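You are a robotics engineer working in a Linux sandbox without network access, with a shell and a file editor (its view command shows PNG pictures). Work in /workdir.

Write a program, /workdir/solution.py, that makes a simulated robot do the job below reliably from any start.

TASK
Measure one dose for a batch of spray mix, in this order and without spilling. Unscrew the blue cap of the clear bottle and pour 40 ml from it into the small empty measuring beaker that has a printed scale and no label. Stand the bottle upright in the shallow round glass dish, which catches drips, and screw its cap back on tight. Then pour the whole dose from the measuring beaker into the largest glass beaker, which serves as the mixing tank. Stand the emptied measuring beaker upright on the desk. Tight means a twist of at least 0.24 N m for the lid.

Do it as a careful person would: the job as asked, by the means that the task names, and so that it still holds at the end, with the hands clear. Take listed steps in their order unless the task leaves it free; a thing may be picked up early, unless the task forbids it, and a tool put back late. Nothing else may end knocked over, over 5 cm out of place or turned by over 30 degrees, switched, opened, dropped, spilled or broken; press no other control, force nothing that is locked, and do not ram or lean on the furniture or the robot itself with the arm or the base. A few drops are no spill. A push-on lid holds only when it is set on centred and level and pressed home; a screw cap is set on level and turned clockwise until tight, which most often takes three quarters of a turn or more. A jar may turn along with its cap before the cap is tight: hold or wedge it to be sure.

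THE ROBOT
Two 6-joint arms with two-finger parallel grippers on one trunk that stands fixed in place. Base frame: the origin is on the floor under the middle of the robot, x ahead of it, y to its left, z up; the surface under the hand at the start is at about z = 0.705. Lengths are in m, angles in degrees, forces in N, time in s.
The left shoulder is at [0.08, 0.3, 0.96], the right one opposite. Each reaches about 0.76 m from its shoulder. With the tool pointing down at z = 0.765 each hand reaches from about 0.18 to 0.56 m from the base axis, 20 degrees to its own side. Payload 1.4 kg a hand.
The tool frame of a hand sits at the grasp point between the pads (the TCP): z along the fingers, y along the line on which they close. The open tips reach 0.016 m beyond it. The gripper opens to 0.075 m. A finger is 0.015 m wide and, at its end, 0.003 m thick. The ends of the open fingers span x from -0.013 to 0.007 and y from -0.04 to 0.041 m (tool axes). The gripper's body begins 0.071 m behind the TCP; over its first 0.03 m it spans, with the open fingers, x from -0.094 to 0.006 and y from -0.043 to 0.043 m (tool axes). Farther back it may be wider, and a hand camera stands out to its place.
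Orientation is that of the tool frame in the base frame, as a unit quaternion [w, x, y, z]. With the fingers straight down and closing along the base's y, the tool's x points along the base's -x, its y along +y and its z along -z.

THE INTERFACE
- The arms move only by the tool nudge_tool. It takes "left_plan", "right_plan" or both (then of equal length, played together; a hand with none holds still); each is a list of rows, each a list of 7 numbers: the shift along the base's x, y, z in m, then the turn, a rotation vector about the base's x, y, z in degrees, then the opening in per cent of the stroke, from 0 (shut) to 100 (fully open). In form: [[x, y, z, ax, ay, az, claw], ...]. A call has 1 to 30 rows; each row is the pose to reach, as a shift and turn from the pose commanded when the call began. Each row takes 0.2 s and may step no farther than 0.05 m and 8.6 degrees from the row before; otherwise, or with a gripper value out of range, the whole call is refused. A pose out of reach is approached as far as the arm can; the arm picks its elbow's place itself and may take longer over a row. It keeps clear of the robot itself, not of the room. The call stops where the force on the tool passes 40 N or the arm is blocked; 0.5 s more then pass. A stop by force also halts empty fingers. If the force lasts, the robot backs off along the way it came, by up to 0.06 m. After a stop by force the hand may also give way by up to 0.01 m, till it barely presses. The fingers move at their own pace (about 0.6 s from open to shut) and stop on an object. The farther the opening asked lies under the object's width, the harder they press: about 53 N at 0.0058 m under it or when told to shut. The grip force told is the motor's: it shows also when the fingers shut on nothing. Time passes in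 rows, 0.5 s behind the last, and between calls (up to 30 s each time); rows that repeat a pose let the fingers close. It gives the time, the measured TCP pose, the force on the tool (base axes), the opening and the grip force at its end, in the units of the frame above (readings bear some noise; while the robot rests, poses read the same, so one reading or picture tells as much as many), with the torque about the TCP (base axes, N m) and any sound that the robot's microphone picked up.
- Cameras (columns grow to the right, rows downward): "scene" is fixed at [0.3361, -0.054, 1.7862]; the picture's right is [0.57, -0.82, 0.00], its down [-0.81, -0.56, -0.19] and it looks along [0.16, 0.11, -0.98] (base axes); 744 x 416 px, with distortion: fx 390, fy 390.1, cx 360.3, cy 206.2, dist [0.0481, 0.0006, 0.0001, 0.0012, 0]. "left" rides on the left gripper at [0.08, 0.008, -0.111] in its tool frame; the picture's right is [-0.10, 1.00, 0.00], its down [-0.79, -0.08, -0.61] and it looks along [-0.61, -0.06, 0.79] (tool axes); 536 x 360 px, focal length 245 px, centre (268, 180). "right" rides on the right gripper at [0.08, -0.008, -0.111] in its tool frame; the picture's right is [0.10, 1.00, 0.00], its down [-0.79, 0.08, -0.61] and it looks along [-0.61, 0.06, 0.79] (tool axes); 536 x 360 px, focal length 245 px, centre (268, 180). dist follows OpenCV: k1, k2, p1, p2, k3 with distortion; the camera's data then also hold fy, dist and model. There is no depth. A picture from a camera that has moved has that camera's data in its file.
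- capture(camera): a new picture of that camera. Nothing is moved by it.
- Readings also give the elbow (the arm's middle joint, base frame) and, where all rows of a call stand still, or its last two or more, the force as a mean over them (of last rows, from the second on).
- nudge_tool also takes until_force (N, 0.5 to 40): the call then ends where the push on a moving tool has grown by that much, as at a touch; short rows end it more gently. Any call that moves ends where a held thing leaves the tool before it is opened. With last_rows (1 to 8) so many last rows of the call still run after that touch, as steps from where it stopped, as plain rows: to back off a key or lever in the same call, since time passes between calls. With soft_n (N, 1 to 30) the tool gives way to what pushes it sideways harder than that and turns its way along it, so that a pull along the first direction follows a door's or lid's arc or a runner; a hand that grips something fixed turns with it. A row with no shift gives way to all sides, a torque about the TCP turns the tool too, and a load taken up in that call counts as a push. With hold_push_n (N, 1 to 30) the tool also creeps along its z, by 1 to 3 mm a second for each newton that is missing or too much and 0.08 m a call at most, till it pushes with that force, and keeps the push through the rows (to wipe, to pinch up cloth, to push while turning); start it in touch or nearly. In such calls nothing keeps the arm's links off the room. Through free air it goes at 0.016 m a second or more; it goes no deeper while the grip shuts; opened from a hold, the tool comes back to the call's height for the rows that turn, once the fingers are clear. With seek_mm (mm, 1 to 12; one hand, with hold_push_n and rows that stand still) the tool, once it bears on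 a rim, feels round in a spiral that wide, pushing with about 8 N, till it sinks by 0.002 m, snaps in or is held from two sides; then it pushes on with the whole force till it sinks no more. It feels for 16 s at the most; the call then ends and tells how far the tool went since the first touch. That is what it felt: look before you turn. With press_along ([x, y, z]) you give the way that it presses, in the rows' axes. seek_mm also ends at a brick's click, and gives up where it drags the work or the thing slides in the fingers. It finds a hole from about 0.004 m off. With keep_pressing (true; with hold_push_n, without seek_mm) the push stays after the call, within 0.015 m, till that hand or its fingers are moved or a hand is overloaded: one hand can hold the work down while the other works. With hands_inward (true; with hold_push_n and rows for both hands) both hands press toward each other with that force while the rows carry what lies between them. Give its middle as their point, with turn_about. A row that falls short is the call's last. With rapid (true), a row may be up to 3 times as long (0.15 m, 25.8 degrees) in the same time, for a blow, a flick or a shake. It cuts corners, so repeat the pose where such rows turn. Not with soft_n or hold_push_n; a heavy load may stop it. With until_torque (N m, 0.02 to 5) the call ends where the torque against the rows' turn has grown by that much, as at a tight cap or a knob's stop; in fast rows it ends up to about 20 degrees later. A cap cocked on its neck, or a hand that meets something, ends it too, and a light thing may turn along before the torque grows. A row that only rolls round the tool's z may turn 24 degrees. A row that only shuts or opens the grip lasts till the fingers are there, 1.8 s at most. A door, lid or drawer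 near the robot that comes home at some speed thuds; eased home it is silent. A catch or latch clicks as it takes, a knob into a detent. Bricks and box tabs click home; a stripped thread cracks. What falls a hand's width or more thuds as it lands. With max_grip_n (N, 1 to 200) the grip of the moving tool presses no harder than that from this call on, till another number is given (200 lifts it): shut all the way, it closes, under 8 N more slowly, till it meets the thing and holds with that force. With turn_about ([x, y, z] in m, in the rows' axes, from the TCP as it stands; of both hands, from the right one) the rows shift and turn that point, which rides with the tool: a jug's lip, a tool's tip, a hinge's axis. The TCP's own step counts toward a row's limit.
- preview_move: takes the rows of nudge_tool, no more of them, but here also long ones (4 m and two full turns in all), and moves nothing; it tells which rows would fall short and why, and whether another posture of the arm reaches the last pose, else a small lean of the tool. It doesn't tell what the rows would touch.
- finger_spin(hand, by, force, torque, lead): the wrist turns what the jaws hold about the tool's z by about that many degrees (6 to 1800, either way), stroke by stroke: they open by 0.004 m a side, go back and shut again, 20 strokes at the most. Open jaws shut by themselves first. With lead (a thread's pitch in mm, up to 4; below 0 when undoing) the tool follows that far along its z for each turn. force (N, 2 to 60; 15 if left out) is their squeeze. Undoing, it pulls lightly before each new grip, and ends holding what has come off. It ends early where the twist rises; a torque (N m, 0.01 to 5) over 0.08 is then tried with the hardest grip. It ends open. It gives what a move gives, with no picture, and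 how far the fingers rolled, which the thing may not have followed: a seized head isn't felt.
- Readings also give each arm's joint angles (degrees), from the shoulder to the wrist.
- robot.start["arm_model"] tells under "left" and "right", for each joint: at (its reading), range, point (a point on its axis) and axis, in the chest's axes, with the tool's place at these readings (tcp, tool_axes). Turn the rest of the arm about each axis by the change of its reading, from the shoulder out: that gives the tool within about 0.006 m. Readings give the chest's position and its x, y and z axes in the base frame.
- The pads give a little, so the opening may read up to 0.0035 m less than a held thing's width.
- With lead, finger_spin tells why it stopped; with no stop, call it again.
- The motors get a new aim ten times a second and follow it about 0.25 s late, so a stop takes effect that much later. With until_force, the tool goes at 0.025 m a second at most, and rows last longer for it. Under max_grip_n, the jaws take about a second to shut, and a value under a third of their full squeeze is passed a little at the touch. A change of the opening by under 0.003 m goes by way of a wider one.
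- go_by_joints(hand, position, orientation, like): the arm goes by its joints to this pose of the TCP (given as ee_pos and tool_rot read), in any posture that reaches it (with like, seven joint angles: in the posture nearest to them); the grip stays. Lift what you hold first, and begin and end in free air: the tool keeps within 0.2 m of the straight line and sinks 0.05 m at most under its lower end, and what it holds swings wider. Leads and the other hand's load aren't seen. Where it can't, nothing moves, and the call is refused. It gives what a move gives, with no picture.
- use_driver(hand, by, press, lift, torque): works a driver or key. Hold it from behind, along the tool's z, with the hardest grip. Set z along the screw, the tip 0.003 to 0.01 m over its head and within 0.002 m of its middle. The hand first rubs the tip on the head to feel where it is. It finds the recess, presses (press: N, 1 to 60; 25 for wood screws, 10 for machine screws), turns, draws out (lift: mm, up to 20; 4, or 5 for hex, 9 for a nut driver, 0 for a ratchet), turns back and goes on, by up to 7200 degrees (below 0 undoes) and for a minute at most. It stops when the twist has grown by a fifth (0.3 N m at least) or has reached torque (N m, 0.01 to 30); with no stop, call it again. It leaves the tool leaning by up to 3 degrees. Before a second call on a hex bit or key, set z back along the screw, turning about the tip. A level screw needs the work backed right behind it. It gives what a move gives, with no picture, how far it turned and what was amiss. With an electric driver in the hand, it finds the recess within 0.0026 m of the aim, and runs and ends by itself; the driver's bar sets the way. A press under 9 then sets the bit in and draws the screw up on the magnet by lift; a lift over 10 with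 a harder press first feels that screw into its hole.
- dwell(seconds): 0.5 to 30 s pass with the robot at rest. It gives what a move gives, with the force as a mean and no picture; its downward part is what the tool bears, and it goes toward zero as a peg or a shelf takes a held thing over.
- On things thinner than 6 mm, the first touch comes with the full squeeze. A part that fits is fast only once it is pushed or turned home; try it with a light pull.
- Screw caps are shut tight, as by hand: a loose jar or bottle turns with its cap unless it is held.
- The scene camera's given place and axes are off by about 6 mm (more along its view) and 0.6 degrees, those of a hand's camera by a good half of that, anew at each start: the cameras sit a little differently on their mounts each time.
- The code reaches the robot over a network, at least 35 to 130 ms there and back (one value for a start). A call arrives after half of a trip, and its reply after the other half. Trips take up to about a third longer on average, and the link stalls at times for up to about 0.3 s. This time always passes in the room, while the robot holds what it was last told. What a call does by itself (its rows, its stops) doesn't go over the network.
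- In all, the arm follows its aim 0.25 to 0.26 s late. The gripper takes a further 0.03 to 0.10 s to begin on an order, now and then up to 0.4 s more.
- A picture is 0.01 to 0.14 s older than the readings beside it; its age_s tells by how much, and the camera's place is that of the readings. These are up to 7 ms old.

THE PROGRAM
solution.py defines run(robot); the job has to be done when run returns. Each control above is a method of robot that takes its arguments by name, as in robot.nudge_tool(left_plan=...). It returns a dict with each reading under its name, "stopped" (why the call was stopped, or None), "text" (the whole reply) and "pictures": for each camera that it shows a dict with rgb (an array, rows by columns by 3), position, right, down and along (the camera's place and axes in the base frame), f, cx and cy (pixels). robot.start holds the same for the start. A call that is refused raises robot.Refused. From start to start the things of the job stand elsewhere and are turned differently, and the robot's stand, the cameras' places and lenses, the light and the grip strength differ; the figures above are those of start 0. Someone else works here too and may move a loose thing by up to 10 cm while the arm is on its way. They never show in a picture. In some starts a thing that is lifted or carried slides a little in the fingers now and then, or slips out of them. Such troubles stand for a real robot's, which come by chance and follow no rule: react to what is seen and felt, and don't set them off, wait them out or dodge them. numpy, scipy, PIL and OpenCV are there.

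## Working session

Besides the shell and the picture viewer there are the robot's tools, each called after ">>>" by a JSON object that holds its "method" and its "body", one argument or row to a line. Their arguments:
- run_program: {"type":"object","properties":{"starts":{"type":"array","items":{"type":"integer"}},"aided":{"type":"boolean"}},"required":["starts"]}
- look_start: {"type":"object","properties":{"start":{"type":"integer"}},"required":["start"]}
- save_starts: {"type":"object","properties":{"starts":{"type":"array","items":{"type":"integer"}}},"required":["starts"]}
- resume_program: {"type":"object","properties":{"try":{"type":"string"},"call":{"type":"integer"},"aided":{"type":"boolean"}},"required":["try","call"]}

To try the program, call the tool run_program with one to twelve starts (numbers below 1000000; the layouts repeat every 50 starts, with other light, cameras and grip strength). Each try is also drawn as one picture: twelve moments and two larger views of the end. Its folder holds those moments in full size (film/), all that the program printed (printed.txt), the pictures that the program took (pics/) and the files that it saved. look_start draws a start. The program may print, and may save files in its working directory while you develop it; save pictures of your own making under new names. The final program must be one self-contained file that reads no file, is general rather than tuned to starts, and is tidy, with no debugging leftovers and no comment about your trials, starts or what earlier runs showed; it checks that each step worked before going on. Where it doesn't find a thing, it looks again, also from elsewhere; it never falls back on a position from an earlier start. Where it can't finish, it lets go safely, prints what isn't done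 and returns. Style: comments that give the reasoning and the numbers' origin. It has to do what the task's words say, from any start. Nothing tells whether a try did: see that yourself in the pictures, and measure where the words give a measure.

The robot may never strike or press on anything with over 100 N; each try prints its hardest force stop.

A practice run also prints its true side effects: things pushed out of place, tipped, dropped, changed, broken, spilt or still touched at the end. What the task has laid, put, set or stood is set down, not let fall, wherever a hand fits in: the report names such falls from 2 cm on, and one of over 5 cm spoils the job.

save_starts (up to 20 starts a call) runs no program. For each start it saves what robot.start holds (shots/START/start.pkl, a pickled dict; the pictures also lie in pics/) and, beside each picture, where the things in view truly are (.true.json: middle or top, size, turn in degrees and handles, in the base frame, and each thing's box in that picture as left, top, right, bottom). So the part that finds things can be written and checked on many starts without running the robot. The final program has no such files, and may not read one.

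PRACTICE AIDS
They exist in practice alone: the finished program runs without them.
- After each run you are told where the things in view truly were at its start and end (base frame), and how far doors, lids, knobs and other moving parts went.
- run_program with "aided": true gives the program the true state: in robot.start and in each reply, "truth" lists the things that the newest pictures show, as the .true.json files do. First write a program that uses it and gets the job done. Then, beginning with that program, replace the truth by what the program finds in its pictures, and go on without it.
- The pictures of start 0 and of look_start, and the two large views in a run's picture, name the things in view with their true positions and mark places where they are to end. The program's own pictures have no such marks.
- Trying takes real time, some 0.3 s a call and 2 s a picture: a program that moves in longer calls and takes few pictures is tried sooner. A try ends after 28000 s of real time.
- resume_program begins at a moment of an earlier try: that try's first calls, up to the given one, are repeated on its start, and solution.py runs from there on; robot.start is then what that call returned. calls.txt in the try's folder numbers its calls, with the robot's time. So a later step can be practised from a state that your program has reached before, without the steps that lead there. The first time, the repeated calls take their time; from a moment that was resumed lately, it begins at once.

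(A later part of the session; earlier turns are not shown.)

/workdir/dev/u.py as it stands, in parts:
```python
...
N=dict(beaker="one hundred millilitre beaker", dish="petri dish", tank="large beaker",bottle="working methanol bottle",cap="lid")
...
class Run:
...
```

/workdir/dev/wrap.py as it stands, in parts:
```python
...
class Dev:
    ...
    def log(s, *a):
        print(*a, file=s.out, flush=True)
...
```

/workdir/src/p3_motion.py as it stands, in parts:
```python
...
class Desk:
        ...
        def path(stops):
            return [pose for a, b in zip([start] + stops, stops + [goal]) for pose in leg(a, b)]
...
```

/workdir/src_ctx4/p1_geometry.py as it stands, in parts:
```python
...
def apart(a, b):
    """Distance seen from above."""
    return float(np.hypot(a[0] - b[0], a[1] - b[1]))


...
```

View /workdir/pics/z.png

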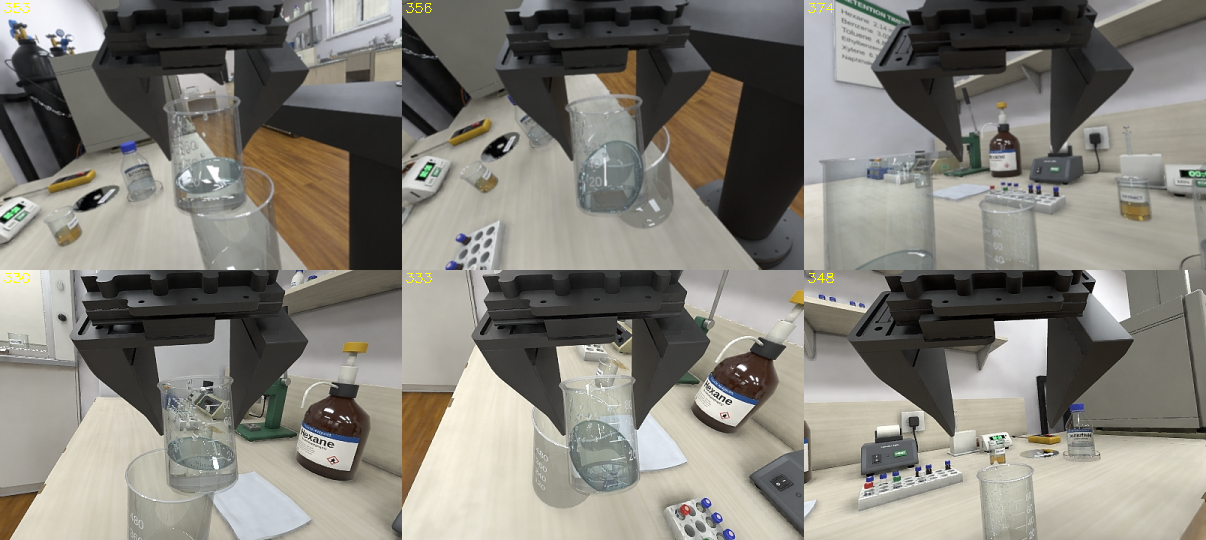

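```bash
cd /workdir; grep -n "|b(" runs/012_start5/log.txt | cut -c1-260 | head -8; echo; cd dev; python - <<'E'
from u import *
import os
for n in sorted(os.listdir('/workdir/runs')):
    if not os.path.exists('/workdir/runs/%s/log.txt'%n) or not os.path.exists('/workdir/runs/%s/rec.pkl'%n): continue
    r=Run(n);last={}
    for k in range(1,len(r.calls)):
        for t in r.calls[k][2].get('truth') or []:
            c=np.array(t['centre'])
            if t['name'] in last and apart(c,last[t['name']])>.025 and t['name'] not in (N['cap'],):
                l=r.log[k]
                if t['name']==N['bottle'] and k>12: pass
                elif t['name']==N['dish'] and ('slide' in l or 'recap' in l or 'return' in l or 'empty' in l or 'stand_beaker' in l): pass
                elif t['name']==N['beaker'] and ('empty_beaker' in l or 'stand_beaker' in l): pass
                else: print(n,k,t['name'],(last[t['name']]*1000).round(),(c*1000).round(),l[:70].strip())
            last[t['name']]=c
E
```

```text
1:1 t3 survey L10 d(-208,101,44) r(0,0,35) c100 ->(192,401,929) F(1,-0,-1) M(2,0,6) o75.1 R10 d(-208,-100,46) r(1,0,-35) c100 ->(191,-403,929) F(2,-0,0) M(-6,-3,-4) o74.9  |B(532,-117,771) t0 y47 |b(500,-20,741) t0 y-90 |D(574,-282,712) t0 y-174 |T(529,263,768
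15:11 t12 uncap>take_bottle>settle R2 d(3,-1,-25) r(-0,-0,-0) c100 ->(527,-106,806) F(-6,-0,4) M(5,9,-1) o74.9  |b(474,11,741) t0 y-91
16:12 t12 uncap>take_bottle>settle R1 d(3,-0,2) r(-0,-1,-0) c100 ->(530,-106,808) F(1,-0,-1) M(8,10,2) o74.9  |b(440,52,741) t0 y-91
476:322 t376 empty_beaker>lift>settle L4 d(0,0,35) r(0,0,0) c0 ->(434,55,778) F(4,-3,-5) M(-3,-8,5) o54.0  |b(435,54,766) t2 y-91
477:323 t376 empty_beaker>lift>settle L1 d(3,-3,9) r(-1,-1,-0) c0 ->(435,53,786) F(2,-1,-4) M(-5,-4,2) o54.0  |b(437,53,773) t1 y-91
478:324 t380 empty_beaker>approach>travel L15 d(-11,192,126) r(-11,30,101) c0 ->(426,241,920) F(2,-1,-0) M(5,4,-6) o54.0  |b(425,236,910) t24 y7
479:325 t381 empty_beaker>approach>settle L1 d(-2,4,-8) r(-2,0,0) c0 ->(425,245,910) F(3,-1,1) M(8,1,-2) o54.0  |b(424,240,900) t25 y8
483:328 t385 empty_beaker>travel L7 d(103,-27,-11) r(6,-9,1) c0 ->(523,219,900) F(-7,2,-1) M(-4,6,-5) o54.0  |b(524,215,890) t20 y9

010_start0 5 sample vial [660.  30. 725.] [660.  70. 725.] 5 t7 uncap>take_bottle>approach>travel R12 d(238,293,-24) r(50,29,-46)
010_start0 5 sample vial [660.  90. 725.] [660. 130. 725.] 5 t7 uncap>take_bottle>approach>travel R12 d(238,293,-24) r(50,29,-46)
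010_start0 6 sample vial [660. 130. 725.] [660.  30. 725.] 6 t7 uncap>take_bottle>approach PIC right
010_start0 6 sample vial [660.  30. 725.] [660.  70. 725.] 6 t7 uncap>take_bottle>approach PIC right
010_start0 6 sample vial [660.  90. 725.] [660. 130. 725.] 6 t7 uncap>take_bottle>approach PIC right
010_start0 7 sample vial [660. 130. 725.] [660.  30. 725.] 7 t9 uncap>take_bottle>settle R7 d(-4,12,-76) r(-2,-2,0) c100 ->(426,-
010_start0 7 sample vial [660.  30. 725.] [660.  70. 725.] 7 t9 uncap>take_bottle>settle R7 d(-4,12,-76) r(-2,-2,0) c100 ->(426,-
010_start0 7 sample vial [660.  90. 725.] [660. 130. 725.] 7 t9 uncap>take_bottle>settle R7 d(-4,12,-76) r(-2,-2,0) c100 ->(426,-
010_start0 8 sample vial [660. 130. 725.] [660.  30. 725.] 8 t10 uncap>take_bottle>settle R1 d(-3,-2,-5) r(-1,0,-0) c100 ->(423,-
010_start0 8 sample vial [660.  30. 725.] [660.  70. 725.] 8 t10 uncap>take_bottle>settle R1 d(-3,-2,-5) r(-1,0,-0) c100 ->(423,-
010_start0 8 sample vial [660.  90. 725.] [660. 130. 725.] 8 t10 uncap>take_bottle>settle R1 d(-3,-2,-5) r(-1,0,-0) c100 ->(423,-
010_start0 9 sample vial [660. 130. 725.] [660.  30. 725.] 9 t10 uncap>take_bottle PIC right
010_start0 9 sample vial [660.  30. 725.] [660.  70. 725.] 9 t10 uncap>take_bottle PIC right
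010_start0 9 sample vial [660.  90. 725.] [660. 130. 725.] 9 t10 uncap>take_bottle PIC right
010_start0 10 sample vial [660. 130. 725.] [660.  30. 725.] 10 t11 uncap>take_bottle>settle R2 d(2,-3,-26) r(0,0,-0) c100 ->(422,-
010_start0 10 sample vial [660.  30. 725.] [660.  70. 725.] 10 t11 uncap>take_bottle>settle R2 d(2,-3,-26) r(0,0,-0) c100 ->(422,-
010_start0 10 sample vial [660.  90. 725.] [660. 130. 725.] 10 t11 uncap>take_bottle>settle R2 d(2,-3,-26) r(0,0,-0) c100 ->(422,-
010_start0 11 sample vial [660. 130. 725.] [660.  30. 725.] 11 t12 uncap>take_bottle>settle R1 d(4,-1,1) r(0,-1,0) c100 ->(426,-99
010_start0 11 sample vial [660.  30. 725.] [660.  70. 725.] 11 t12 uncap>take_bottle>settle R1 d(4,-1,1) r(0,-1,0) c100 ->(426,-99
010_start0 11 sample vial [660.  90. 725.] [660. 130. 725.] 11 t12 uncap>take_bottle>settle R1 d(4,-1,1) r(0,-1,0) c100 ->(426,-99
010_start0 12 sample vial [660. 130. 725.] [660.  30. 725.] 12 t12 uncap>take_bottle PIC right
010_start0 12 sample vial [660.  30. 725.] [660.  70. 725.] 12 t12 uncap>take_bottle PIC right
010_start0 12 sample vial [660.  90. 725.] [660. 130. 725.] 12 t12 uncap>take_bottle PIC right
010_start0 13 sample vial [660. 130. 725.] [660.  30. 725.] 13 t14 uncap>take_bottle>settle R4 d(-0,-5,-36) r(0,0,0) c100 ->(426,-
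010_start0 13 sample vial [660.  30. 725.] [660.  70. 725.] 13 t14 uncap>take_bottle>settle R4 d(-0,-5,-36) r(0,0,0) c100 ->(426,-
010_start0 13 sample vial [660.  90. 725.] [660. 130. 725.] 13 t14 uncap>take_bottle>settle R4 d(-0,-5,-36) r(0,0,0) c100 ->(426,-
010_start0 14 sample vial [660. 130. 725.] [660.  30. 725.] 14 t14 uncap>take_bottle PIC right
010_start0 14 sample vial [660.  30. 725.] [660.  70. 725.] 14 t14 uncap>take_bottle PIC right
010_start0 14 sample vial [660.  90. 725.] [660. 130. 725.] 14 t14 uncap>take_bottle PIC right
010_start0 15 sample vial [660. 130. 725.] [660.  30. 725.] 15 t15 uncap>take_bottle>shut_on R1 d(0,0,0) r(0,0,0) c0 ->(426,-104,7
010_start0 15 sample vial [660.  30. 725.] [660.  70. 725.] 15 t15 uncap>take_bottle>shut_on R1 d(0,0,0) r(0,0,0) c0 ->(426,-104,7
010_start0 15 sample vial [660.  90. 725.] [660. 130. 725.] 15 t15 uncap>take_bottle>shut_on R1 d(0,0,0) r(0,0,0) c0 ->(426,-104,7
010_start0 16 sample vial [660. 130. 725.] [660.  30. 725.] 16 t15 uncap>take_bottle>check_bottle_in_hand PIC right
010_start0 16 sample vial [660.  30. 725.] [660.  70. 725.] 16 t15 uncap>take_bottle>check_bottle_in_hand PIC right
010_start0 16 sample vial [660.  90. 725.] [660. 130. 725.] 16 t15 uncap>take_bottle>check_bottle_in_hand PIC right
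010_start0 17 sample vial [660. 130. 725.] [660.  30. 725.] 17 t17 uncap>carry>lift>settle R4 d(0,0,35) r(0,0,0) c0 ->(422,-106,78
010_start0 17 sample vial [660.  30. 725.] [660.  70. 725.] 17 t17 uncap>carry>lift>settle R4 d(0,0,35) r(0,0,0) c0 ->(422,-106,78
010_start0 17 sample vial [660.  90. 725.] [660. 130. 725.] 17 t17 uncap>carry>lift>settle R4 d(0,0,35) r(0,0,0) c0 ->(422,-106,78
010_start0 18 sample vial [660. 130. 725.] [660.  30. 725.] 18 t18 uncap>carry>lift>settle R2 d(4,2,18) r(2,-1,0) c0 ->(422,-105,7
010_start0 18 sample vial [660.  30. 725.] [660.  70. 725.] 18 t18 uncap>carry>lift>settle R2 d(4,2,18) r(2,-1,0) c0 ->(422,-105,7
010_start0 18 sample vial [660.  90. 725.] [660. 130. 725.] 18 t18 uncap>carry>lift>settle R2 d(4,2,18) r(2,-1,0) c0 ->(422,-105,7
010_start0 19 sample vial [660. 130. 725.] [660.  30. 725.] 19 t19 uncap>carry>travel R2 d(3,2,10) r(2,-1,12) c0 ->(429,-104,816)
010_start0 19 sample vial [660.  30. 725.] [660.  70. 725.] 19 t19 uncap>carry>travel R2 d(3,2,10) r(2,-1,12) c0 ->(429,-104,816)
010_start0 19 sample vial [660.  90. 725.] [660. 130. 725.] 19 t19 uncap>carry>travel R2 d(3,2,10) r(2,-1,12) c0 ->(429,-104,816)
010_start0 20 sample vial [660. 130. 725.] [660.  30. 725.] 20 t20 uncap>carry>settle R1 d(-5,-0,-9) r(-1,1,-1) c0 ->(427,-104,811
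010_start0 20 sample vial [660.  30. 725.] [660.  70. 725.] 20 t20 uncap>carry>settle R1 d(-5,-0,-9) r(-1,1,-1) c0 ->(427,-104,811
010_start0 20 sample vial [660.  90. 725.] [660. 130. 725.] 20 t20 uncap>carry>settle R1 d(-5,-0,-9) r(-1,1,-1) c0 ->(427,-104,811
010_start0 21 sample vial [660. 130. 725.] [660.  30. 725.] 21 t21 uncap>carry>settle R1 d(-3,-0,-4) r(-1,1,0) c0 ->(426,-104,808)
010_start0 21 sample vial [660.  30. 725.] [660.  70. 725.] 21 t21 uncap>carry>settle R1 d(-3,-0,-4) r(-1,1,0) c0 ->(426,-104,808)
010_start0 21 sample vial [660.  90. 725.] [660. 130. 725.] 21 t21 uncap>carry>settle R1 d(-3,-0,-4) r(-1,1,0) c0 ->(426,-104,808)
010_start0 22 sample vial [660. 130. 725.] [660.  30. 725.] 22 t22 uncap>put_down>lower_to_touch>settle R4 d(0,0,-26) r(0,0,0) c0
010_start0 22 sample vial [660.  30. 725.] [660.  70. 725.] 22 t22 uncap>put_down>lower_to_touch>settle R4 d(0,0,-26) r(0,0,0) c0
010_start0 22 sample vial [660.  90. 725.] [660. 130. 725.] 22 t22 uncap>put_down>lower_to_touch>settle R4 d(0,0,-26) r(0,0,0) c0
010_start0 23 sample vial [660. 130. 725.] [660.  30. 725.] 23 t23 uncap>put_down>lower_to_touch>settle R1 d(4,0,0) r(-0,-1,-0) c0
010_start0 23 sample vial [660.  30. 725.] [660.  70. 725.] 23 t23 uncap>put_down>lower_to_touch>settle R1 d(4,0,0) r(-0,-1,-0) c0
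010_start0 23 sample vial [660.  90. 725.] [660. 130. 725.] 23 t23 uncap>put_down>lower_to_touch>settle R1 d(4,0,0) r(-0,-1,-0) c0
010_start0 24 sample vial [660. 130. 725.] [660.  30. 725.] 24 t24 uncap>put_down>lower_to_touch R1 d(-1,1,-6) r(-0,-0,0) c0 ->(42
010_start0 24 sample vial [660.  30. 725.] [660.  70. 725.] 24 t24 uncap>put_down>lower_to_touch R1 d(-1,1,-6) r(-0,-0,0) c0 ->(42
010_start0 24 sample vial [660.  90. 725.] [660. 130. 725.] 24 t24 uncap>put_down>lower_to_touch R1 d(-1,1,-6) r(-0,-0,0) c0 ->(42
010_start0 25 sample vial [660. 130. 725.] [660.  30. 725.] 25 t25 uncap>put_down>lower_to_touch R1 d(0,1,-6) r(0,-0,-0) c0 ->(426
010_start0 25 sample vial [660.  30. 725.] [660.  70. 725.] 25 t25 uncap>put_down>lower_to_touch R1 d(0,1,-6) r(0,-0,-0) c0 ->(426
010_start0 25 sample vial [660.  90. 725.] [660. 130. 725.] 25 t25 uncap>put_down>lower_to_touch R1 d(0,1,-6) r(0,-0,-0) c0 ->(426
010_start0 26 sample vial [660. 130. 725.] [660.  30. 725.] 26 t26 uncap>put_down>lower_to_touch R1 d(0,0,-6) r(0,-0,-0) c0 ->(426
010_start0 26 sample vial [660.  30. 725.] [660.  70. 725.] 26 t26 uncap>put_down>lower_to_touch R1 d(0,0,-6) r(0,-0,-0) c0 ->(426
010_start0 26 sample vial [660.  90. 725.] [660. 130. 725.] 26 t26 uncap>put_down>lower_to_touch R1 d(0,0,-6) r(0,-0,-0) c0 ->(426
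010_start0 27 sample vial [660. 130. 725.] [660.  30. 725.] 27 t27 uncap>put_down>lower_to_touch R1 d(-1,-0,-6) r(0,-0,-0) c0 ->(4
010_start0 27 sample vial [660.  30. 725.] [660.  70. 725.] 27 t27 uncap>put_down>lower_to_touch R1 d(-1,-0,-6) r(0,-0,-0) c0 ->(4
010_start0 27 sample vial [660.  90. 725.] [660. 130. 725.] 27 t27 uncap>put_down>lower_to_touch R1 d(-1,-0,-6) r(0,-0,-0) c0 ->(4
010_start0 28 sample vial [660. 130. 725.] [660.  30. 725.] 28 t31 uncap>reach_for_cap>travel L20 d(252,-477,-62) r(-38,-46,-138)
010_start0 28 sample vial [660.  30. 725.] [660.  70. 725.] 28 t31 uncap>reach_for_cap>travel L20 d(252,-477,-62) r(-38,-46,-138)
010_start0 28 sample vial [660.  90. 725.] [660. 130. 725.] 28 t31 uncap>reach_for_cap>travel L20 d(252,-477,-62) r(-38,-46,-138)
010_start0 29 sample vial [660. 130. 725.] [660.  30. 725.] 29 t32 uncap>reach_for_cap>settle L1 d(-1,2,-6) r(-0,1,-0) c100 ->(442
010_start0 29 sample vial [660.  30. 725.] [660.  70. 725.] 29 t32 uncap>reach_for_cap>settle L1 d(-1,2,-6) r(-0,1,-0) c100 ->(442
010_start0 29 sample vial [660.  90. 725.] [660. 130. 725.] 29 t32 uncap>reach_for_cap>settle L1 d(-1,2,-6) r(-0,1,-0) c100 ->(442
010_start0 30 sample vial [660. 130. 725.] [660.  30. 725.] 30 t32 uncap>reach_for_cap PIC left
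010_start0 30 sample vial [660.  30. 725.] [660.  70. 725.] 30 t32 uncap>reach_for_cap PIC left
010_start0 30 sample vial [660.  90. 725.] [660. 130. 725.] 30 t32 uncap>reach_for_cap PIC left
010_start0 31 sample vial [660. 130. 725.] [660.  30. 725.] 31 t34 uncap>reach_for_cap>settle L4 d(-6,-52,-26) r(-0,-0,-0) c100 ->
010_start0 31 sample vial [660.  30. 725.] [660.  70. 725.] 31 t34 uncap>reach_for_cap>settle L4 d(-6,-52,-26) r(-0,-0,-0) c100 ->
010_start0 31 sample vial [660.  90. 725.] [660. 130. 725.] 31 t34 uncap>reach_for_cap>settle L4 d(-6,-52,-26) r(-0,-0,-0) c100 ->
010_start0 32 sample vial [660. 130. 725.] [660.  30. 725.] 32 t34 uncap>reach_for_cap PIC left
010_start0 32 sample vial [660.  30. 725.] [660.  70. 725.] 32 t34 uncap>reach_for_cap PIC left
010_start0 32 sample vial [660.  90. 725.] [660. 130. 725.] 32 t34 uncap>reach_for_cap PIC left
010_start0 33 sample vial [660. 130. 725.] [660.  30. 725.] 33 t35 recover>open L1 d(0,0,0) r(0,0,0) c100 ->(437,-128,843) F(-7,5,
010_start0 33 sample vial [660.  30. 725.] [660.  70. 725.] 33 t35 recover>open L1 d(0,0,0) r(0,0,0) c100 ->(437,-128,843) F(-7,5,
010_start0 33 sample vial [660.  90. 725.] [660. 130. 725.] 33 t35 recover>open L1 d(0,0,0) r(0,0,0) c100 ->(437,-128,843) F(-7,5,
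010_start0 34 sample vial [660. 130. 725.] [660.  30. 725.] 34 t36 recover>settle L6 d(0,0,62) r(0,0,0) c100 ->(432,-123,876) F(-0
010_start0 34 sample vial [660.  30. 725.] [660.  70. 725.] 34 t36 recover>settle L6 d(0,0,62) r(0,0,0) c100 ->(432,-123,876) F(-0
010_start0 34 sample vial [660.  90. 725.] [660. 130. 725.] 34 t36 recover>settle L6 d(0,0,62) r(0,0,0) c100 ->(432,-123,876) F(-0
010_start0 35 sample vial [660. 130. 725.] [660.  30. 725.] 35 t37 recover>settle L2 d(5,-5,29) r(-1,-1,0) c100 ->(433,-124,879) F
010_start0 35 sample vial [660.  30. 725.] [660.  70. 725.] 35 t37 recover>settle L2 d(5,-5,29) r(-1,-1,0) c100 ->(433,-124,879) F
010_start0 35 sample vial [660.  90. 725.] [660. 130. 725.] 35 t37 recover>settle L2 d(5,-5,29) r(-1,-1,0) c100 ->(433,-124,879) F
010_start0 36 sample vial [660. 130. 725.] [660.  30. 725.] 36 t39 uncap>reach_for_cap>travel L2 d(10,49,-12) r(-0,-1,0) c100 ->(4
010_start0 36 sample vial [660.  30. 725.] [660.  70. 725.] 36 t39 uncap>reach_for_cap>travel L2 d(10,49,-12) r(-0,-1,0) c100 ->(4
010_start0 36 sample vial [660.  90. 725.] [660. 130. 725.] 36 t39 uncap>reach_for_cap>travel L2 d(10,49,-12) r(-0,-1,0) c100 ->(4
010_start0 37 sample vial [660. 130. 725.] [660.  30. 725.] 37 t40 uncap>reach_for_cap>settle L1 d(3,0,2) r(-1,-1,-0) c100 ->(445,
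010_start0 37 sample vial [660.  30. 725.] [660.  70. 725.] 37 t40 uncap>reach_for_cap>settle L1 d(3,0,2) r(-1,-1,-0) c100 ->(445,
010_start0 37 sample vial [660.  90. 725.] [660. 130. 725.] 37 t40 uncap>reach_for_cap>settle L1 d(3,0,2) r(-1,-1,-0) c100 ->(445,
010_start0 38 sample vial [660. 130. 725.] [660.  30. 725.] 38 t40 uncap>reach_for_cap>settle L1 d(-2,2,-2) r(0,1,0) c100 ->(443,-
010_start0 38 sample vial [660.  30. 725.] [660.  70. 725.] 38 t40 uncap>reach_for_cap>settle L1 d(-2,2,-2) r(0,1,0) c100 ->(443,-
010_start0 38 sample vial [660.  90. 725.] [660. 130. 725.] 38 t40 uncap>reach_for_cap>settle L1 d(-2,2,-2) r(0,1,0) c100 ->(443,-
010_start0 39 sample vial [660. 130. 725.] [660.  30. 725.] 39 t40 uncap>reach_for_cap PIC left
010_start0 39 sample vial [660.  30. 725.] [660.  70. 725.] 39 t40 uncap>reach_for_cap PIC left
010_start0 39 sample vial [660.  90. 725.] [660. 130. 725.] 39 t40 uncap>reach_for_cap PIC left
010_start0 40 sample vial [660. 130. 725.] [660.  30. 725.] 40 t42 uncap>reach_for_cap>settle L4 d(-6,-52,-23) r(0,0,-0) c100 ->(4
010_start0 40 sample vial [660.  30. 725.] [660.  70. 725.] 40 t42 uncap>reach_for_cap>settle L4 d(-6,-52,-23) r(0,0,-0) c100 ->(4
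010_start0 40 sample vial [660.  90. 725.] [660. 130. 725.] 40 t42 uncap>reach_for_cap>settle L4 d(-6,-52,-23) r(0,0,-0) c100 ->(4
010_start0 41 sample vial [660. 130. 725.] [660.  30. 725.] 41 t43 uncap>reach_for_cap>settle L1 d(-3,-1,-12) r(2,1,0) c100 ->(437
010_start0 41 sample vial [660.  30. 725.] [660.  70. 725.] 41 t43 uncap>reach_for_cap>settle L1 d(-3,-1,-12) r(2,1,0) c100 ->(437
010_start0 41 sample vial [660.  90. 725.] [660. 130. 725.] 41 t43 uncap>reach_for_cap>settle L1 d(-3,-1,-12) r(2,1,0) c100 ->(437
010_start0 42 sample vial [660. 130. 725.] [660.  30. 725.] 42 t43 uncap>reach_for_cap PIC left
010_start0 42 sample vial [660.  30. 725.] [660.  70. 725.] 42 t43 uncap>reach_for_cap PIC left
< truncated lines 122-9428 >
...285 empty_beaker>take_beaker>approach>travel L17 d(267,-476,-103)
012_start9 240 sample vial [710. 100. 725.] [710. -20. 725.] 240 t287 empty_beaker>take_beaker>approach>wait L3 d(0,0,0) r(0,0,0) c
012_start9 240 sample vial [710. -20. 725.] [710.  20. 725.] 240 t287 empty_beaker>take_beaker>approach>wait L3 d(0,0,0) r(0,0,0) c
012_start9 240 sample vial [710.  40. 725.] [710.  80. 725.] 240 t287 empty_beaker>take_beaker>approach>wait L3 d(0,0,0) r(0,0,0) c
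012_start9 241 sample vial [710. 100. 725.] [710. -20. 725.] 241 t287 empty_beaker>take_beaker>approach PIC left
012_start9 241 sample vial [710. -20. 725.] [710.  20. 725.] 241 t287 empty_beaker>take_beaker>approach PIC left
012_start9 241 sample vial [710.  40. 725.] [710.  80. 725.] 241 t287 empty_beaker>take_beaker>approach PIC left
012_start9 242 sample vial [710. 100. 725.] [710. -20. 725.] 242 t290 empty_beaker>take_beaker>settle L6 d(27,2,-54) r(-0,2,-0) c10
012_start9 242 sample vial [710. -20. 725.] [710.  20. 725.] 242 t290 empty_beaker>take_beaker>settle L6 d(27,2,-54) r(-0,2,-0) c10
012_start9 242 sample vial [710.  40. 725.] [710.  80. 725.] 242 t290 empty_beaker>take_beaker>settle L6 d(27,2,-54) r(-0,2,-0) c10
012_start9 243 sample vial [710. 100. 725.] [710. -20. 725.] 243 t290 empty_beaker>take_beaker>settle L1 d(5,0,0) r(-1,1,-0) c100 -
012_start9 243 sample vial [710. -20. 725.] [710.  20. 725.] 243 t290 empty_beaker>take_beaker>settle L1 d(5,0,0) r(-1,1,-0) c100 -
012_start9 243 sample vial [710.  40. 725.] [710.  80. 725.] 243 t290 empty_beaker>take_beaker>settle L1 d(5,0,0) r(-1,1,-0) c100 -
012_start9 244 sample vial [710. 100. 725.] [710. -20. 725.] 244 t290 empty_beaker>take_beaker PIC left
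012_start9 244 sample vial [710. -20. 725.] [710.  20. 725.] 244 t290 empty_beaker>take_beaker PIC left
012_start9 244 sample vial [710.  40. 725.] [710.  80. 725.] 244 t290 empty_beaker>take_beaker PIC left
012_start9 245 sample vial [710. 100. 725.] [710. -20. 725.] 245 t293 empty_beaker>take_beaker>settle L5 d(16,8,-32) r(1,-0,-0) c10
012_start9 245 sample vial [710. -20. 725.] [710.  20. 725.] 245 t293 empty_beaker>take_beaker>settle L5 d(16,8,-32) r(1,-0,-0) c10
012_start9 245 sample vial [710.  40. 725.] [710.  80. 725.] 245 t293 empty_beaker>take_beaker>settle L5 d(16,8,-32) r(1,-0,-0) c10
012_start9 246 sample vial [710. 100. 725.] [710. -20. 725.] 246 t295 empty_beaker>take_beaker>shut_on L1 d(0,0,0) r(0,0,0) c0 ->(5
012_start9 246 sample vial [710. -20. 725.] [710.  20. 725.] 246 t295 empty_beaker>take_beaker>shut_on L1 d(0,0,0) r(0,0,0) c0 ->(5
012_start9 246 sample vial [710.  40. 725.] [710.  80. 725.] 246 t295 empty_beaker>take_beaker>shut_on L1 d(0,0,0) r(0,0,0) c0 ->(5
012_start9 247 sample vial [710. 100. 725.] [710. -20. 725.] 247 t296 empty_beaker>lift>settle L4 d(0,0,35) r(0,0,0) c0 ->(501,-60,
012_start9 247 sample vial [710. -20. 725.] [710.  20. 725.] 247 t296 empty_beaker>lift>settle L4 d(0,0,35) r(0,0,0) c0 ->(501,-60,
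012_start9 247 sample vial [710.  40. 725.] [710.  80. 725.] 247 t296 empty_beaker>lift>settle L4 d(0,0,35) r(0,0,0) c0 ->(501,-60,
012_start9 248 sample vial [710. 100. 725.] [710. -20. 725.] 248 t297 empty_beaker>lift>settle L2 d(4,-6,19) r(-1,-1,-0) c0 ->(503,
012_start9 248 sample vial [710. -20. 725.] [710.  20. 725.] 248 t297 empty_beaker>lift>settle L2 d(4,-6,19) r(-1,-1,-0) c0 ->(503,
012_start9 248 sample vial [710.  40. 725.] [710.  80. 725.] 248 t297 empty_beaker>lift>settle L2 d(4,-6,19) r(-1,-1,-0) c0 ->(503,
012_start9 249 sample vial [710.  80. 725.] [710.  40. 725.] 249 t302 empty_beaker>approach>travel L20 d(-196,186,113) r(19,26,-114
012_start9 250 sample vial [710.  20. 725.] [710. 120. 725.] 250 t303 empty_beaker>approach>settle L1 d(-5,5,-14) r(0,-2,-1) c0 ->(
012_start9 250 sample vial [710.  80. 725.] [710.  40. 725.] 250 t303 empty_beaker>approach>settle L1 d(-5,5,-14) r(0,-2,-1) c0 ->(
012_start9 251 sample vial [710.  20. 725.] [710. 120. 725.] 251 t304 empty_beaker>approach>wait L3 d(0,0,0) r(0,0,0) c0 ->(306,122
012_start9 251 sample vial [710.  80. 725.] [710.  40. 725.] 251 t304 empty_beaker>approach>wait L3 d(0,0,0) r(0,0,0) c0 ->(306,122
012_start9 252 sample vial [710.  20. 725.] [710. 120. 725.] 252 t304 empty_beaker>approach PIC left
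012_start9 252 sample vial [710.  80. 725.] [710.  40. 725.] 252 t304 empty_beaker>approach PIC left
012_start9 253 sample vial [710.  20. 725.] [710.  80. 725.] 253 t307 empty_beaker>travel L8 d(126,-40,7) r(-10,-7,-2) c0 ->(428,84
012_start9 253 sample vial [710. 100. 725.] [710.  40. 725.] 253 t307 empty_beaker>travel L8 d(126,-40,7) r(-10,-7,-2) c0 ->(428,84
012_start9 253 sample vial [710.  40. 725.] [710. 120. 725.] 253 t307 empty_beaker>travel L8 d(126,-40,7) r(-10,-7,-2) c0 ->(428,84
012_start9 253 sample vial [710. 120. 725.] [710.  20. 725.] 253 t307 empty_beaker>travel L8 d(126,-40,7) r(-10,-7,-2) c0 ->(428,84
012_start9 253 sample vial [710.  20. 725.] [710. -20. 725.] 253 t307 empty_beaker>travel L8 d(126,-40,7) r(-10,-7,-2) c0 ->(428,84
012_start9 254 sample vial [710. -20. 725.] [710.  80. 725.] 254 t308 empty_beaker>settle L1 d(4,-2,-1) r(-1,-0,-0) c0 ->(433,82,90
012_start9 254 sample vial [710. 100. 725.] [710.  40. 725.] 254 t308 empty_beaker>settle L1 d(4,-2,-1) r(-1,-0,-0) c0 ->(433,82,90
012_start9 254 sample vial [710.  40. 725.] [710. 120. 725.] 254 t308 empty_beaker>settle L1 d(4,-2,-1) r(-1,-0,-0) c0 ->(433,82,90
012_start9 254 sample vial [710. 120. 725.] [710.  20. 725.] 254 t308 empty_beaker>settle L1 d(4,-2,-1) r(-1,-0,-0) c0 ->(433,82,90
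012_start9 254 sample vial [710.  20. 725.] [710. -20. 725.] 254 t308 empty_beaker>settle L1 d(4,-2,-1) r(-1,-0,-0) c0 ->(433,82,90
012_start9 255 sample vial [710. -20. 725.] [710.  80. 725.] 255 t308 empty_beaker PIC left
012_start9 255 sample vial [710. 100. 725.] [710.  40. 725.] 255 t308 empty_beaker PIC left
012_start9 255 sample vial [710.  40. 725.] [710. 120. 725.] 255 t308 empty_beaker PIC left
012_start9 255 sample vial [710. 120. 725.] [710.  20. 725.] 255 t308 empty_beaker PIC left
012_start9 255 sample vial [710.  20. 725.] [710. -20. 725.] 255 t308 empty_beaker PIC left
012_start9 256 sample vial [710. -20. 725.] [710.  80. 725.] 256 t311 empty_beaker L5 d(1,5,-20) r(23,-11,0) c0 ->(437,87,885) F(-3
012_start9 256 sample vial [710. 120. 725.] [710.  40. 725.] 256 t311 empty_beaker L5 d(1,5,-20) r(23,-11,0) c0 ->(437,87,885) F(-3
012_start9 256 sample vial [710.  20. 725.] [710. -20. 725.] 256 t311 empty_beaker L5 d(1,5,-20) r(23,-11,0) c0 ->(437,87,885) F(-3
012_start9 257 sample vial [710. -20. 725.] [710.  80. 725.] 257 t311 empty_beaker>settle L1 d(-3,-1,-2) r(1,0,1) c0 ->(434,86,882)
012_start9 257 sample vial [710. 120. 725.] [710.  40. 725.] 257 t311 empty_beaker>settle L1 d(-3,-1,-2) r(1,0,1) c0 ->(434,86,882)
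012_start9 257 sample vial [710.  20. 725.] [710. -20. 725.] 257 t311 empty_beaker>settle L1 d(-3,-1,-2) r(1,0,1) c0 ->(434,86,882)
012_start9 258 sample vial [710. -20. 725.] [710.  80. 725.] 258 t311 empty_beaker PIC left
012_start9 258 sample vial [710. 120. 725.] [710.  40. 725.] 258 t311 empty_beaker PIC left
012_start9 258 sample vial [710.  20. 725.] [710. -20. 725.] 258 t311 empty_beaker PIC left
012_start9 259 sample vial [710. -20. 725.] [710.  80. 725.] 259 t316 empty_beaker L16 d(-6,-10,-3) r(45,-21,0) c0 ->(430,75,878) F
012_start9 259 sample vial [710.  80. 725.] [710.  40. 725.] 259 t316 empty_beaker L16 d(-6,-10,-3) r(45,-21,0) c0 ->(430,75,878) F
012_start9 259 sample vial [710.  40. 725.] [710. 100. 725.] 259 t316 empty_beaker L16 d(-6,-10,-3) r(45,-21,0) c0 ->(430,75,878) F
012_start9 259 sample vial [710. 100. 725.] [710.  20. 725.] 259 t316 empty_beaker L16 d(-6,-10,-3) r(45,-21,0) c0 ->(430,75,878) F
012_start9 259 sample vial [710.  20. 725.] [710. 120. 725.] 259 t316 empty_beaker L16 d(-6,-10,-3) r(45,-21,0) c0 ->(430,75,878) F
012_start9 259 sample vial [710. 120. 725.] [710. -20. 725.] 259 t316 empty_beaker L16 d(-6,-10,-3) r(45,-21,0) c0 ->(430,75,878) F
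012_start9 260 sample vial [710. -20. 725.] [710.  40. 725.] 260 t318 empty_beaker L6 d(-7,-10,9) r(23,-11,-0) c0 ->(424,66,888) F(
012_start9 260 sample vial [710.  40. 725.] [710.  80. 725.] 260 t318 empty_beaker L6 d(-7,-10,9) r(23,-11,-0) c0 ->(424,66,888) F(
012_start9 260 sample vial [710.  80. 725.] [710.  20. 725.] 260 t318 empty_beaker L6 d(-7,-10,9) r(23,-11,-0) c0 ->(424,66,888) F(
012_start9 260 sample vial [710.  20. 725.] [710. 100. 725.] 260 t318 empty_beaker L6 d(-7,-10,9) r(23,-11,-0) c0 ->(424,66,888) F(
012_start9 260 sample vial [710. 120. 725.] [710. -20. 725.] 260 t318 empty_beaker L6 d(-7,-10,9) r(23,-11,-0) c0 ->(424,66,888) F(
012_start9 261 sample vial [710. -20. 725.] [710.  40. 725.] 261 t320 empty_beaker>wait L8 d(0,0,0) r(0,0,0) c0 ->(423,65,888) F(-2
012_start9 261 sample vial [710.  40. 725.] [710.  80. 725.] 261 t320 empty_beaker>wait L8 d(0,0,0) r(0,0,0) c0 ->(423,65,888) F(-2
012_start9 261 sample vial [710.  80. 725.] [710.  20. 725.] 261 t320 empty_beaker>wait L8 d(0,0,0) r(0,0,0) c0 ->(423,65,888) F(-2
012_start9 261 sample vial [710.  20. 725.] [710. 100. 725.] 261 t320 empty_beaker>wait L8 d(0,0,0) r(0,0,0) c0 ->(423,65,888) F(-2
012_start9 261 sample vial [710. 120. 725.] [710. -20. 725.] 261 t320 empty_beaker>wait L8 d(0,0,0) r(0,0,0) c0 ->(423,65,888) F(-2
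012_start9 262 sample vial [710. -20. 725.] [710.  80. 725.] 262 t324 empty_beaker L16 d(4,8,12) r(-108,52,-1) c0 ->(426,73,903) F(
012_start9 262 sample vial [710.  80. 725.] [710.  40. 725.] 262 t324 empty_beaker L16 d(4,8,12) r(-108,52,-1) c0 ->(426,73,903) F(
012_start9 262 sample vial [710.  40. 725.] [710. 100. 725.] 262 t324 empty_beaker L16 d(4,8,12) r(-108,52,-1) c0 ->(426,73,903) F(
012_start9 262 sample vial [710. 100. 725.] [710.  20. 725.] 262 t324 empty_beaker L16 d(4,8,12) r(-108,52,-1) c0 ->(426,73,903) F(
012_start9 262 sample vial [710.  20. 725.] [710. 120. 725.] 262 t324 empty_beaker L16 d(4,8,12) r(-108,52,-1) c0 ->(426,73,903) F(
012_start9 262 sample vial [710. 120. 725.] [710. -20. 725.] 262 t324 empty_beaker L16 d(4,8,12) r(-108,52,-1) c0 ->(426,73,903) F(
012_start9 263 sample vial [710. -20. 725.] [710.  20. 725.] 263 t328 stand_beaker>carry>travel L18 d(79,-138,-117) r(-2,-1,117) c0
012_start9 263 sample vial [710.  40. 725.] [710.  80. 725.] 263 t328 stand_beaker>carry>travel L18 d(79,-138,-117) r(-2,-1,117) c0
012_start9 264 sample vial [710. 100. 725.] [710. -20. 725.] 264 t330 stand_beaker>put_down>lower_to_touch>settle L4 d(0,0,-26) r(0
012_start9 264 sample vial [710. -20. 725.] [710.  20. 725.] 264 t330 stand_beaker>put_down>lower_to_touch>settle L4 d(0,0,-26) r(0
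012_start9 264 sample vial [710.  40. 725.] [710.  80. 725.] 264 t330 stand_beaker>put_down>lower_to_touch>settle L4 d(0,0,-26) r(0
012_start9 265 sample vial [710. 100. 725.] [710. -20. 725.] 265 t331 stand_beaker>put_down>lower_to_touch>settle L1 d(-0,3,-5) r(0
012_start9 265 sample vial [710. -20. 725.] [710.  20. 725.] 265 t331 stand_beaker>put_down>lower_to_touch>settle L1 d(-0,3,-5) r(0
012_start9 265 sample vial [710.  40. 725.] [710.  80. 725.] 265 t331 stand_beaker>put_down>lower_to_touch>settle L1 d(-0,3,-5) r(0
012_start9 266 sample vial [710. 100. 725.] [710. -20. 725.] 266 t332 stand_beaker>put_down>lower_to_touch L1 d(2,0,-6) r(-0,-0,0)
012_start9 266 sample vial [710. -20. 725.] [710.  20. 725.] 266 t332 stand_beaker>put_down>lower_to_touch L1 d(2,0,-6) r(-0,-0,0)
012_start9 266 sample vial [710.  40. 725.] [710.  80. 725.] 266 t332 stand_beaker>put_down>lower_to_touch L1 d(2,0,-6) r(-0,-0,0)
012_start9 267 sample vial [710. 100. 725.] [710. -20. 725.] 267 t332 stand_beaker>put_down>lower_to_touch L1 d(1,1,-6) r(-0,0,-0)
012_start9 267 sample vial [710. -20. 725.] [710.  20. 725.] 267 t332 stand_beaker>put_down>lower_to_touch L1 d(1,1,-6) r(-0,0,-0)
012_start9 267 sample vial [710.  40. 725.] [710.  80. 725.] 267 t332 stand_beaker>put_down>lower_to_touch L1 d(1,1,-6) r(-0,0,-0)
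012_start9 268 sample vial [710. 100. 725.] [710. -20. 725.] 268 t333 stand_beaker>put_down>lower_to_touch L1 d(-1,1,-6) r(0,0,-0)
012_start9 268 sample vial [710. -20. 725.] [710.  20. 725.] 268 t333 stand_beaker>put_down>lower_to_touch L1 d(-1,1,-6) r(0,0,-0)
012_start9 268 sample vial [710.  40. 725.] [710.  80. 725.] 268 t333 stand_beaker>put_down>lower_to_touch L1 d(-1,1,-6) r(0,0,-0)
012_start9 269 sample vial [710. 100. 725.] [710. -20. 725.] 269 t334 stand_beaker>let_go>relax L1 d(1,-2,19) r(-0,-1,-0) c0 ->(509
012_start9 269 sample vial [710. -20. 725.] [710.  20. 725.] 269 t334 stand_beaker>let_go>relax L1 d(1,-2,19) r(-0,-1,-0) c0 ->(509
012_start9 269 sample vial [710.  40. 725.] [710.  80. 725.] 269 t334 stand_beaker>let_go>relax L1 d(1,-2,19) r(-0,-1,-0) c0 ->(509
012_start9 270 sample vial [710. 100. 725.] [710. -20. 725.] 270 t336 stand_beaker>let_go>open L1 d(0,0,0) r(0,0,0) c100 ->(509,-64
012_start9 270 sample vial [710. -20. 725.] [710.  20. 725.] 270 t336 stand_beaker>let_go>open L1 d(0,0,0) r(0,0,0) c100 ->(509,-64
012_start9 270 sample vial [710.  40. 725.] [710.  80. 725.] 270 t336 stand_beaker>let_go>open L1 d(0,0,0) r(0,0,0) c100 ->(509,-64
012_start9 271 sample vial [710. 100. 725.] [710. -20. 725.] 271 t337 stand_beaker>let_go>withdraw>settle L4 d(0,0,25) r(0,0,0) c10
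012_start9 271 sample vial [710. -20. 725.] [710.  20. 725.] 271 t337 stand_beaker>let_go>withdraw>settle L4 d(0,0,25) r(0,0,0) c10
012_start9 271 sample vial [710.  40. 725.] [710.  80. 725.] 271 t337 stand_beaker>let_go>withdraw>settle L4 d(0,0,25) r(0,0,0) c10
012_start9 272 sample vial [710. 100. 725.] [710. -20. 725.] 272 t338 stand_beaker>let_go>withdraw>settle L1 d(3,-3,8) r(-1,-1,0) c
012_start9 272 sample vial [710. -20. 725.] [710.  20. 725.] 272 t338 stand_beaker>let_go>withdraw>settle L1 d(3,-3,8) r(-1,-1,0) c
012_start9 272 sample vial [710.  40. 725.] [710.  80. 725.] 272 t338 stand_beaker>let_go>withdraw>settle L1 d(3,-3,8) r(-1,-1,0) c
012_start9 273 sample vial [710. 100. 725.] [710. -20. 725.] 273 t339 stand_beaker>let_go>withdraw>settle L4 d(-18,-9,53) r(-1,-0,0
012_start9 273 sample vial [710. -20. 725.] [710.  20. 725.] 273 t339 stand_beaker>let_go>withdraw>settle L4 d(-18,-9,53) r(-1,-0,0
012_start9 273 sample vial [710.  40. 725.] [710.  80. 725.] 273 t339 stand_beaker>let_go>withdraw>settle L4 d(-18,-9,53) r(-1,-0,0
012_start9 274 sample vial [710. 100. 725.] [710. -20. 725.] 274 t340 stand_beaker>settle L2 d(-30,-10,3) r(0,-0,1) c100 ->(465,-85
012_start9 274 sample vial [710. -20. 725.] [710.  20. 725.] 274 t340 stand_beaker>settle L2 d(-30,-10,3) r(0,-0,1) c100 ->(465,-85
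012_start9 274 sample vial [710.  40. 725.] [710.  80. 725.] 274 t340 stand_beaker>settle L2 d(-30,-10,3) r(0,-0,1) c100 ->(465,-85
012_start9 275 sample vial [710. 100. 725.] [710. -20. 725.] 275 t340 stand_beaker PIC left
012_start9 275 sample vial [710. -20. 725.] [710.  20. 725.] 275 t340 stand_beaker PIC left
012_start9 275 sample vial [710.  40. 725.] [710.  80. 725.] 275 t340 stand_beaker PIC left
```

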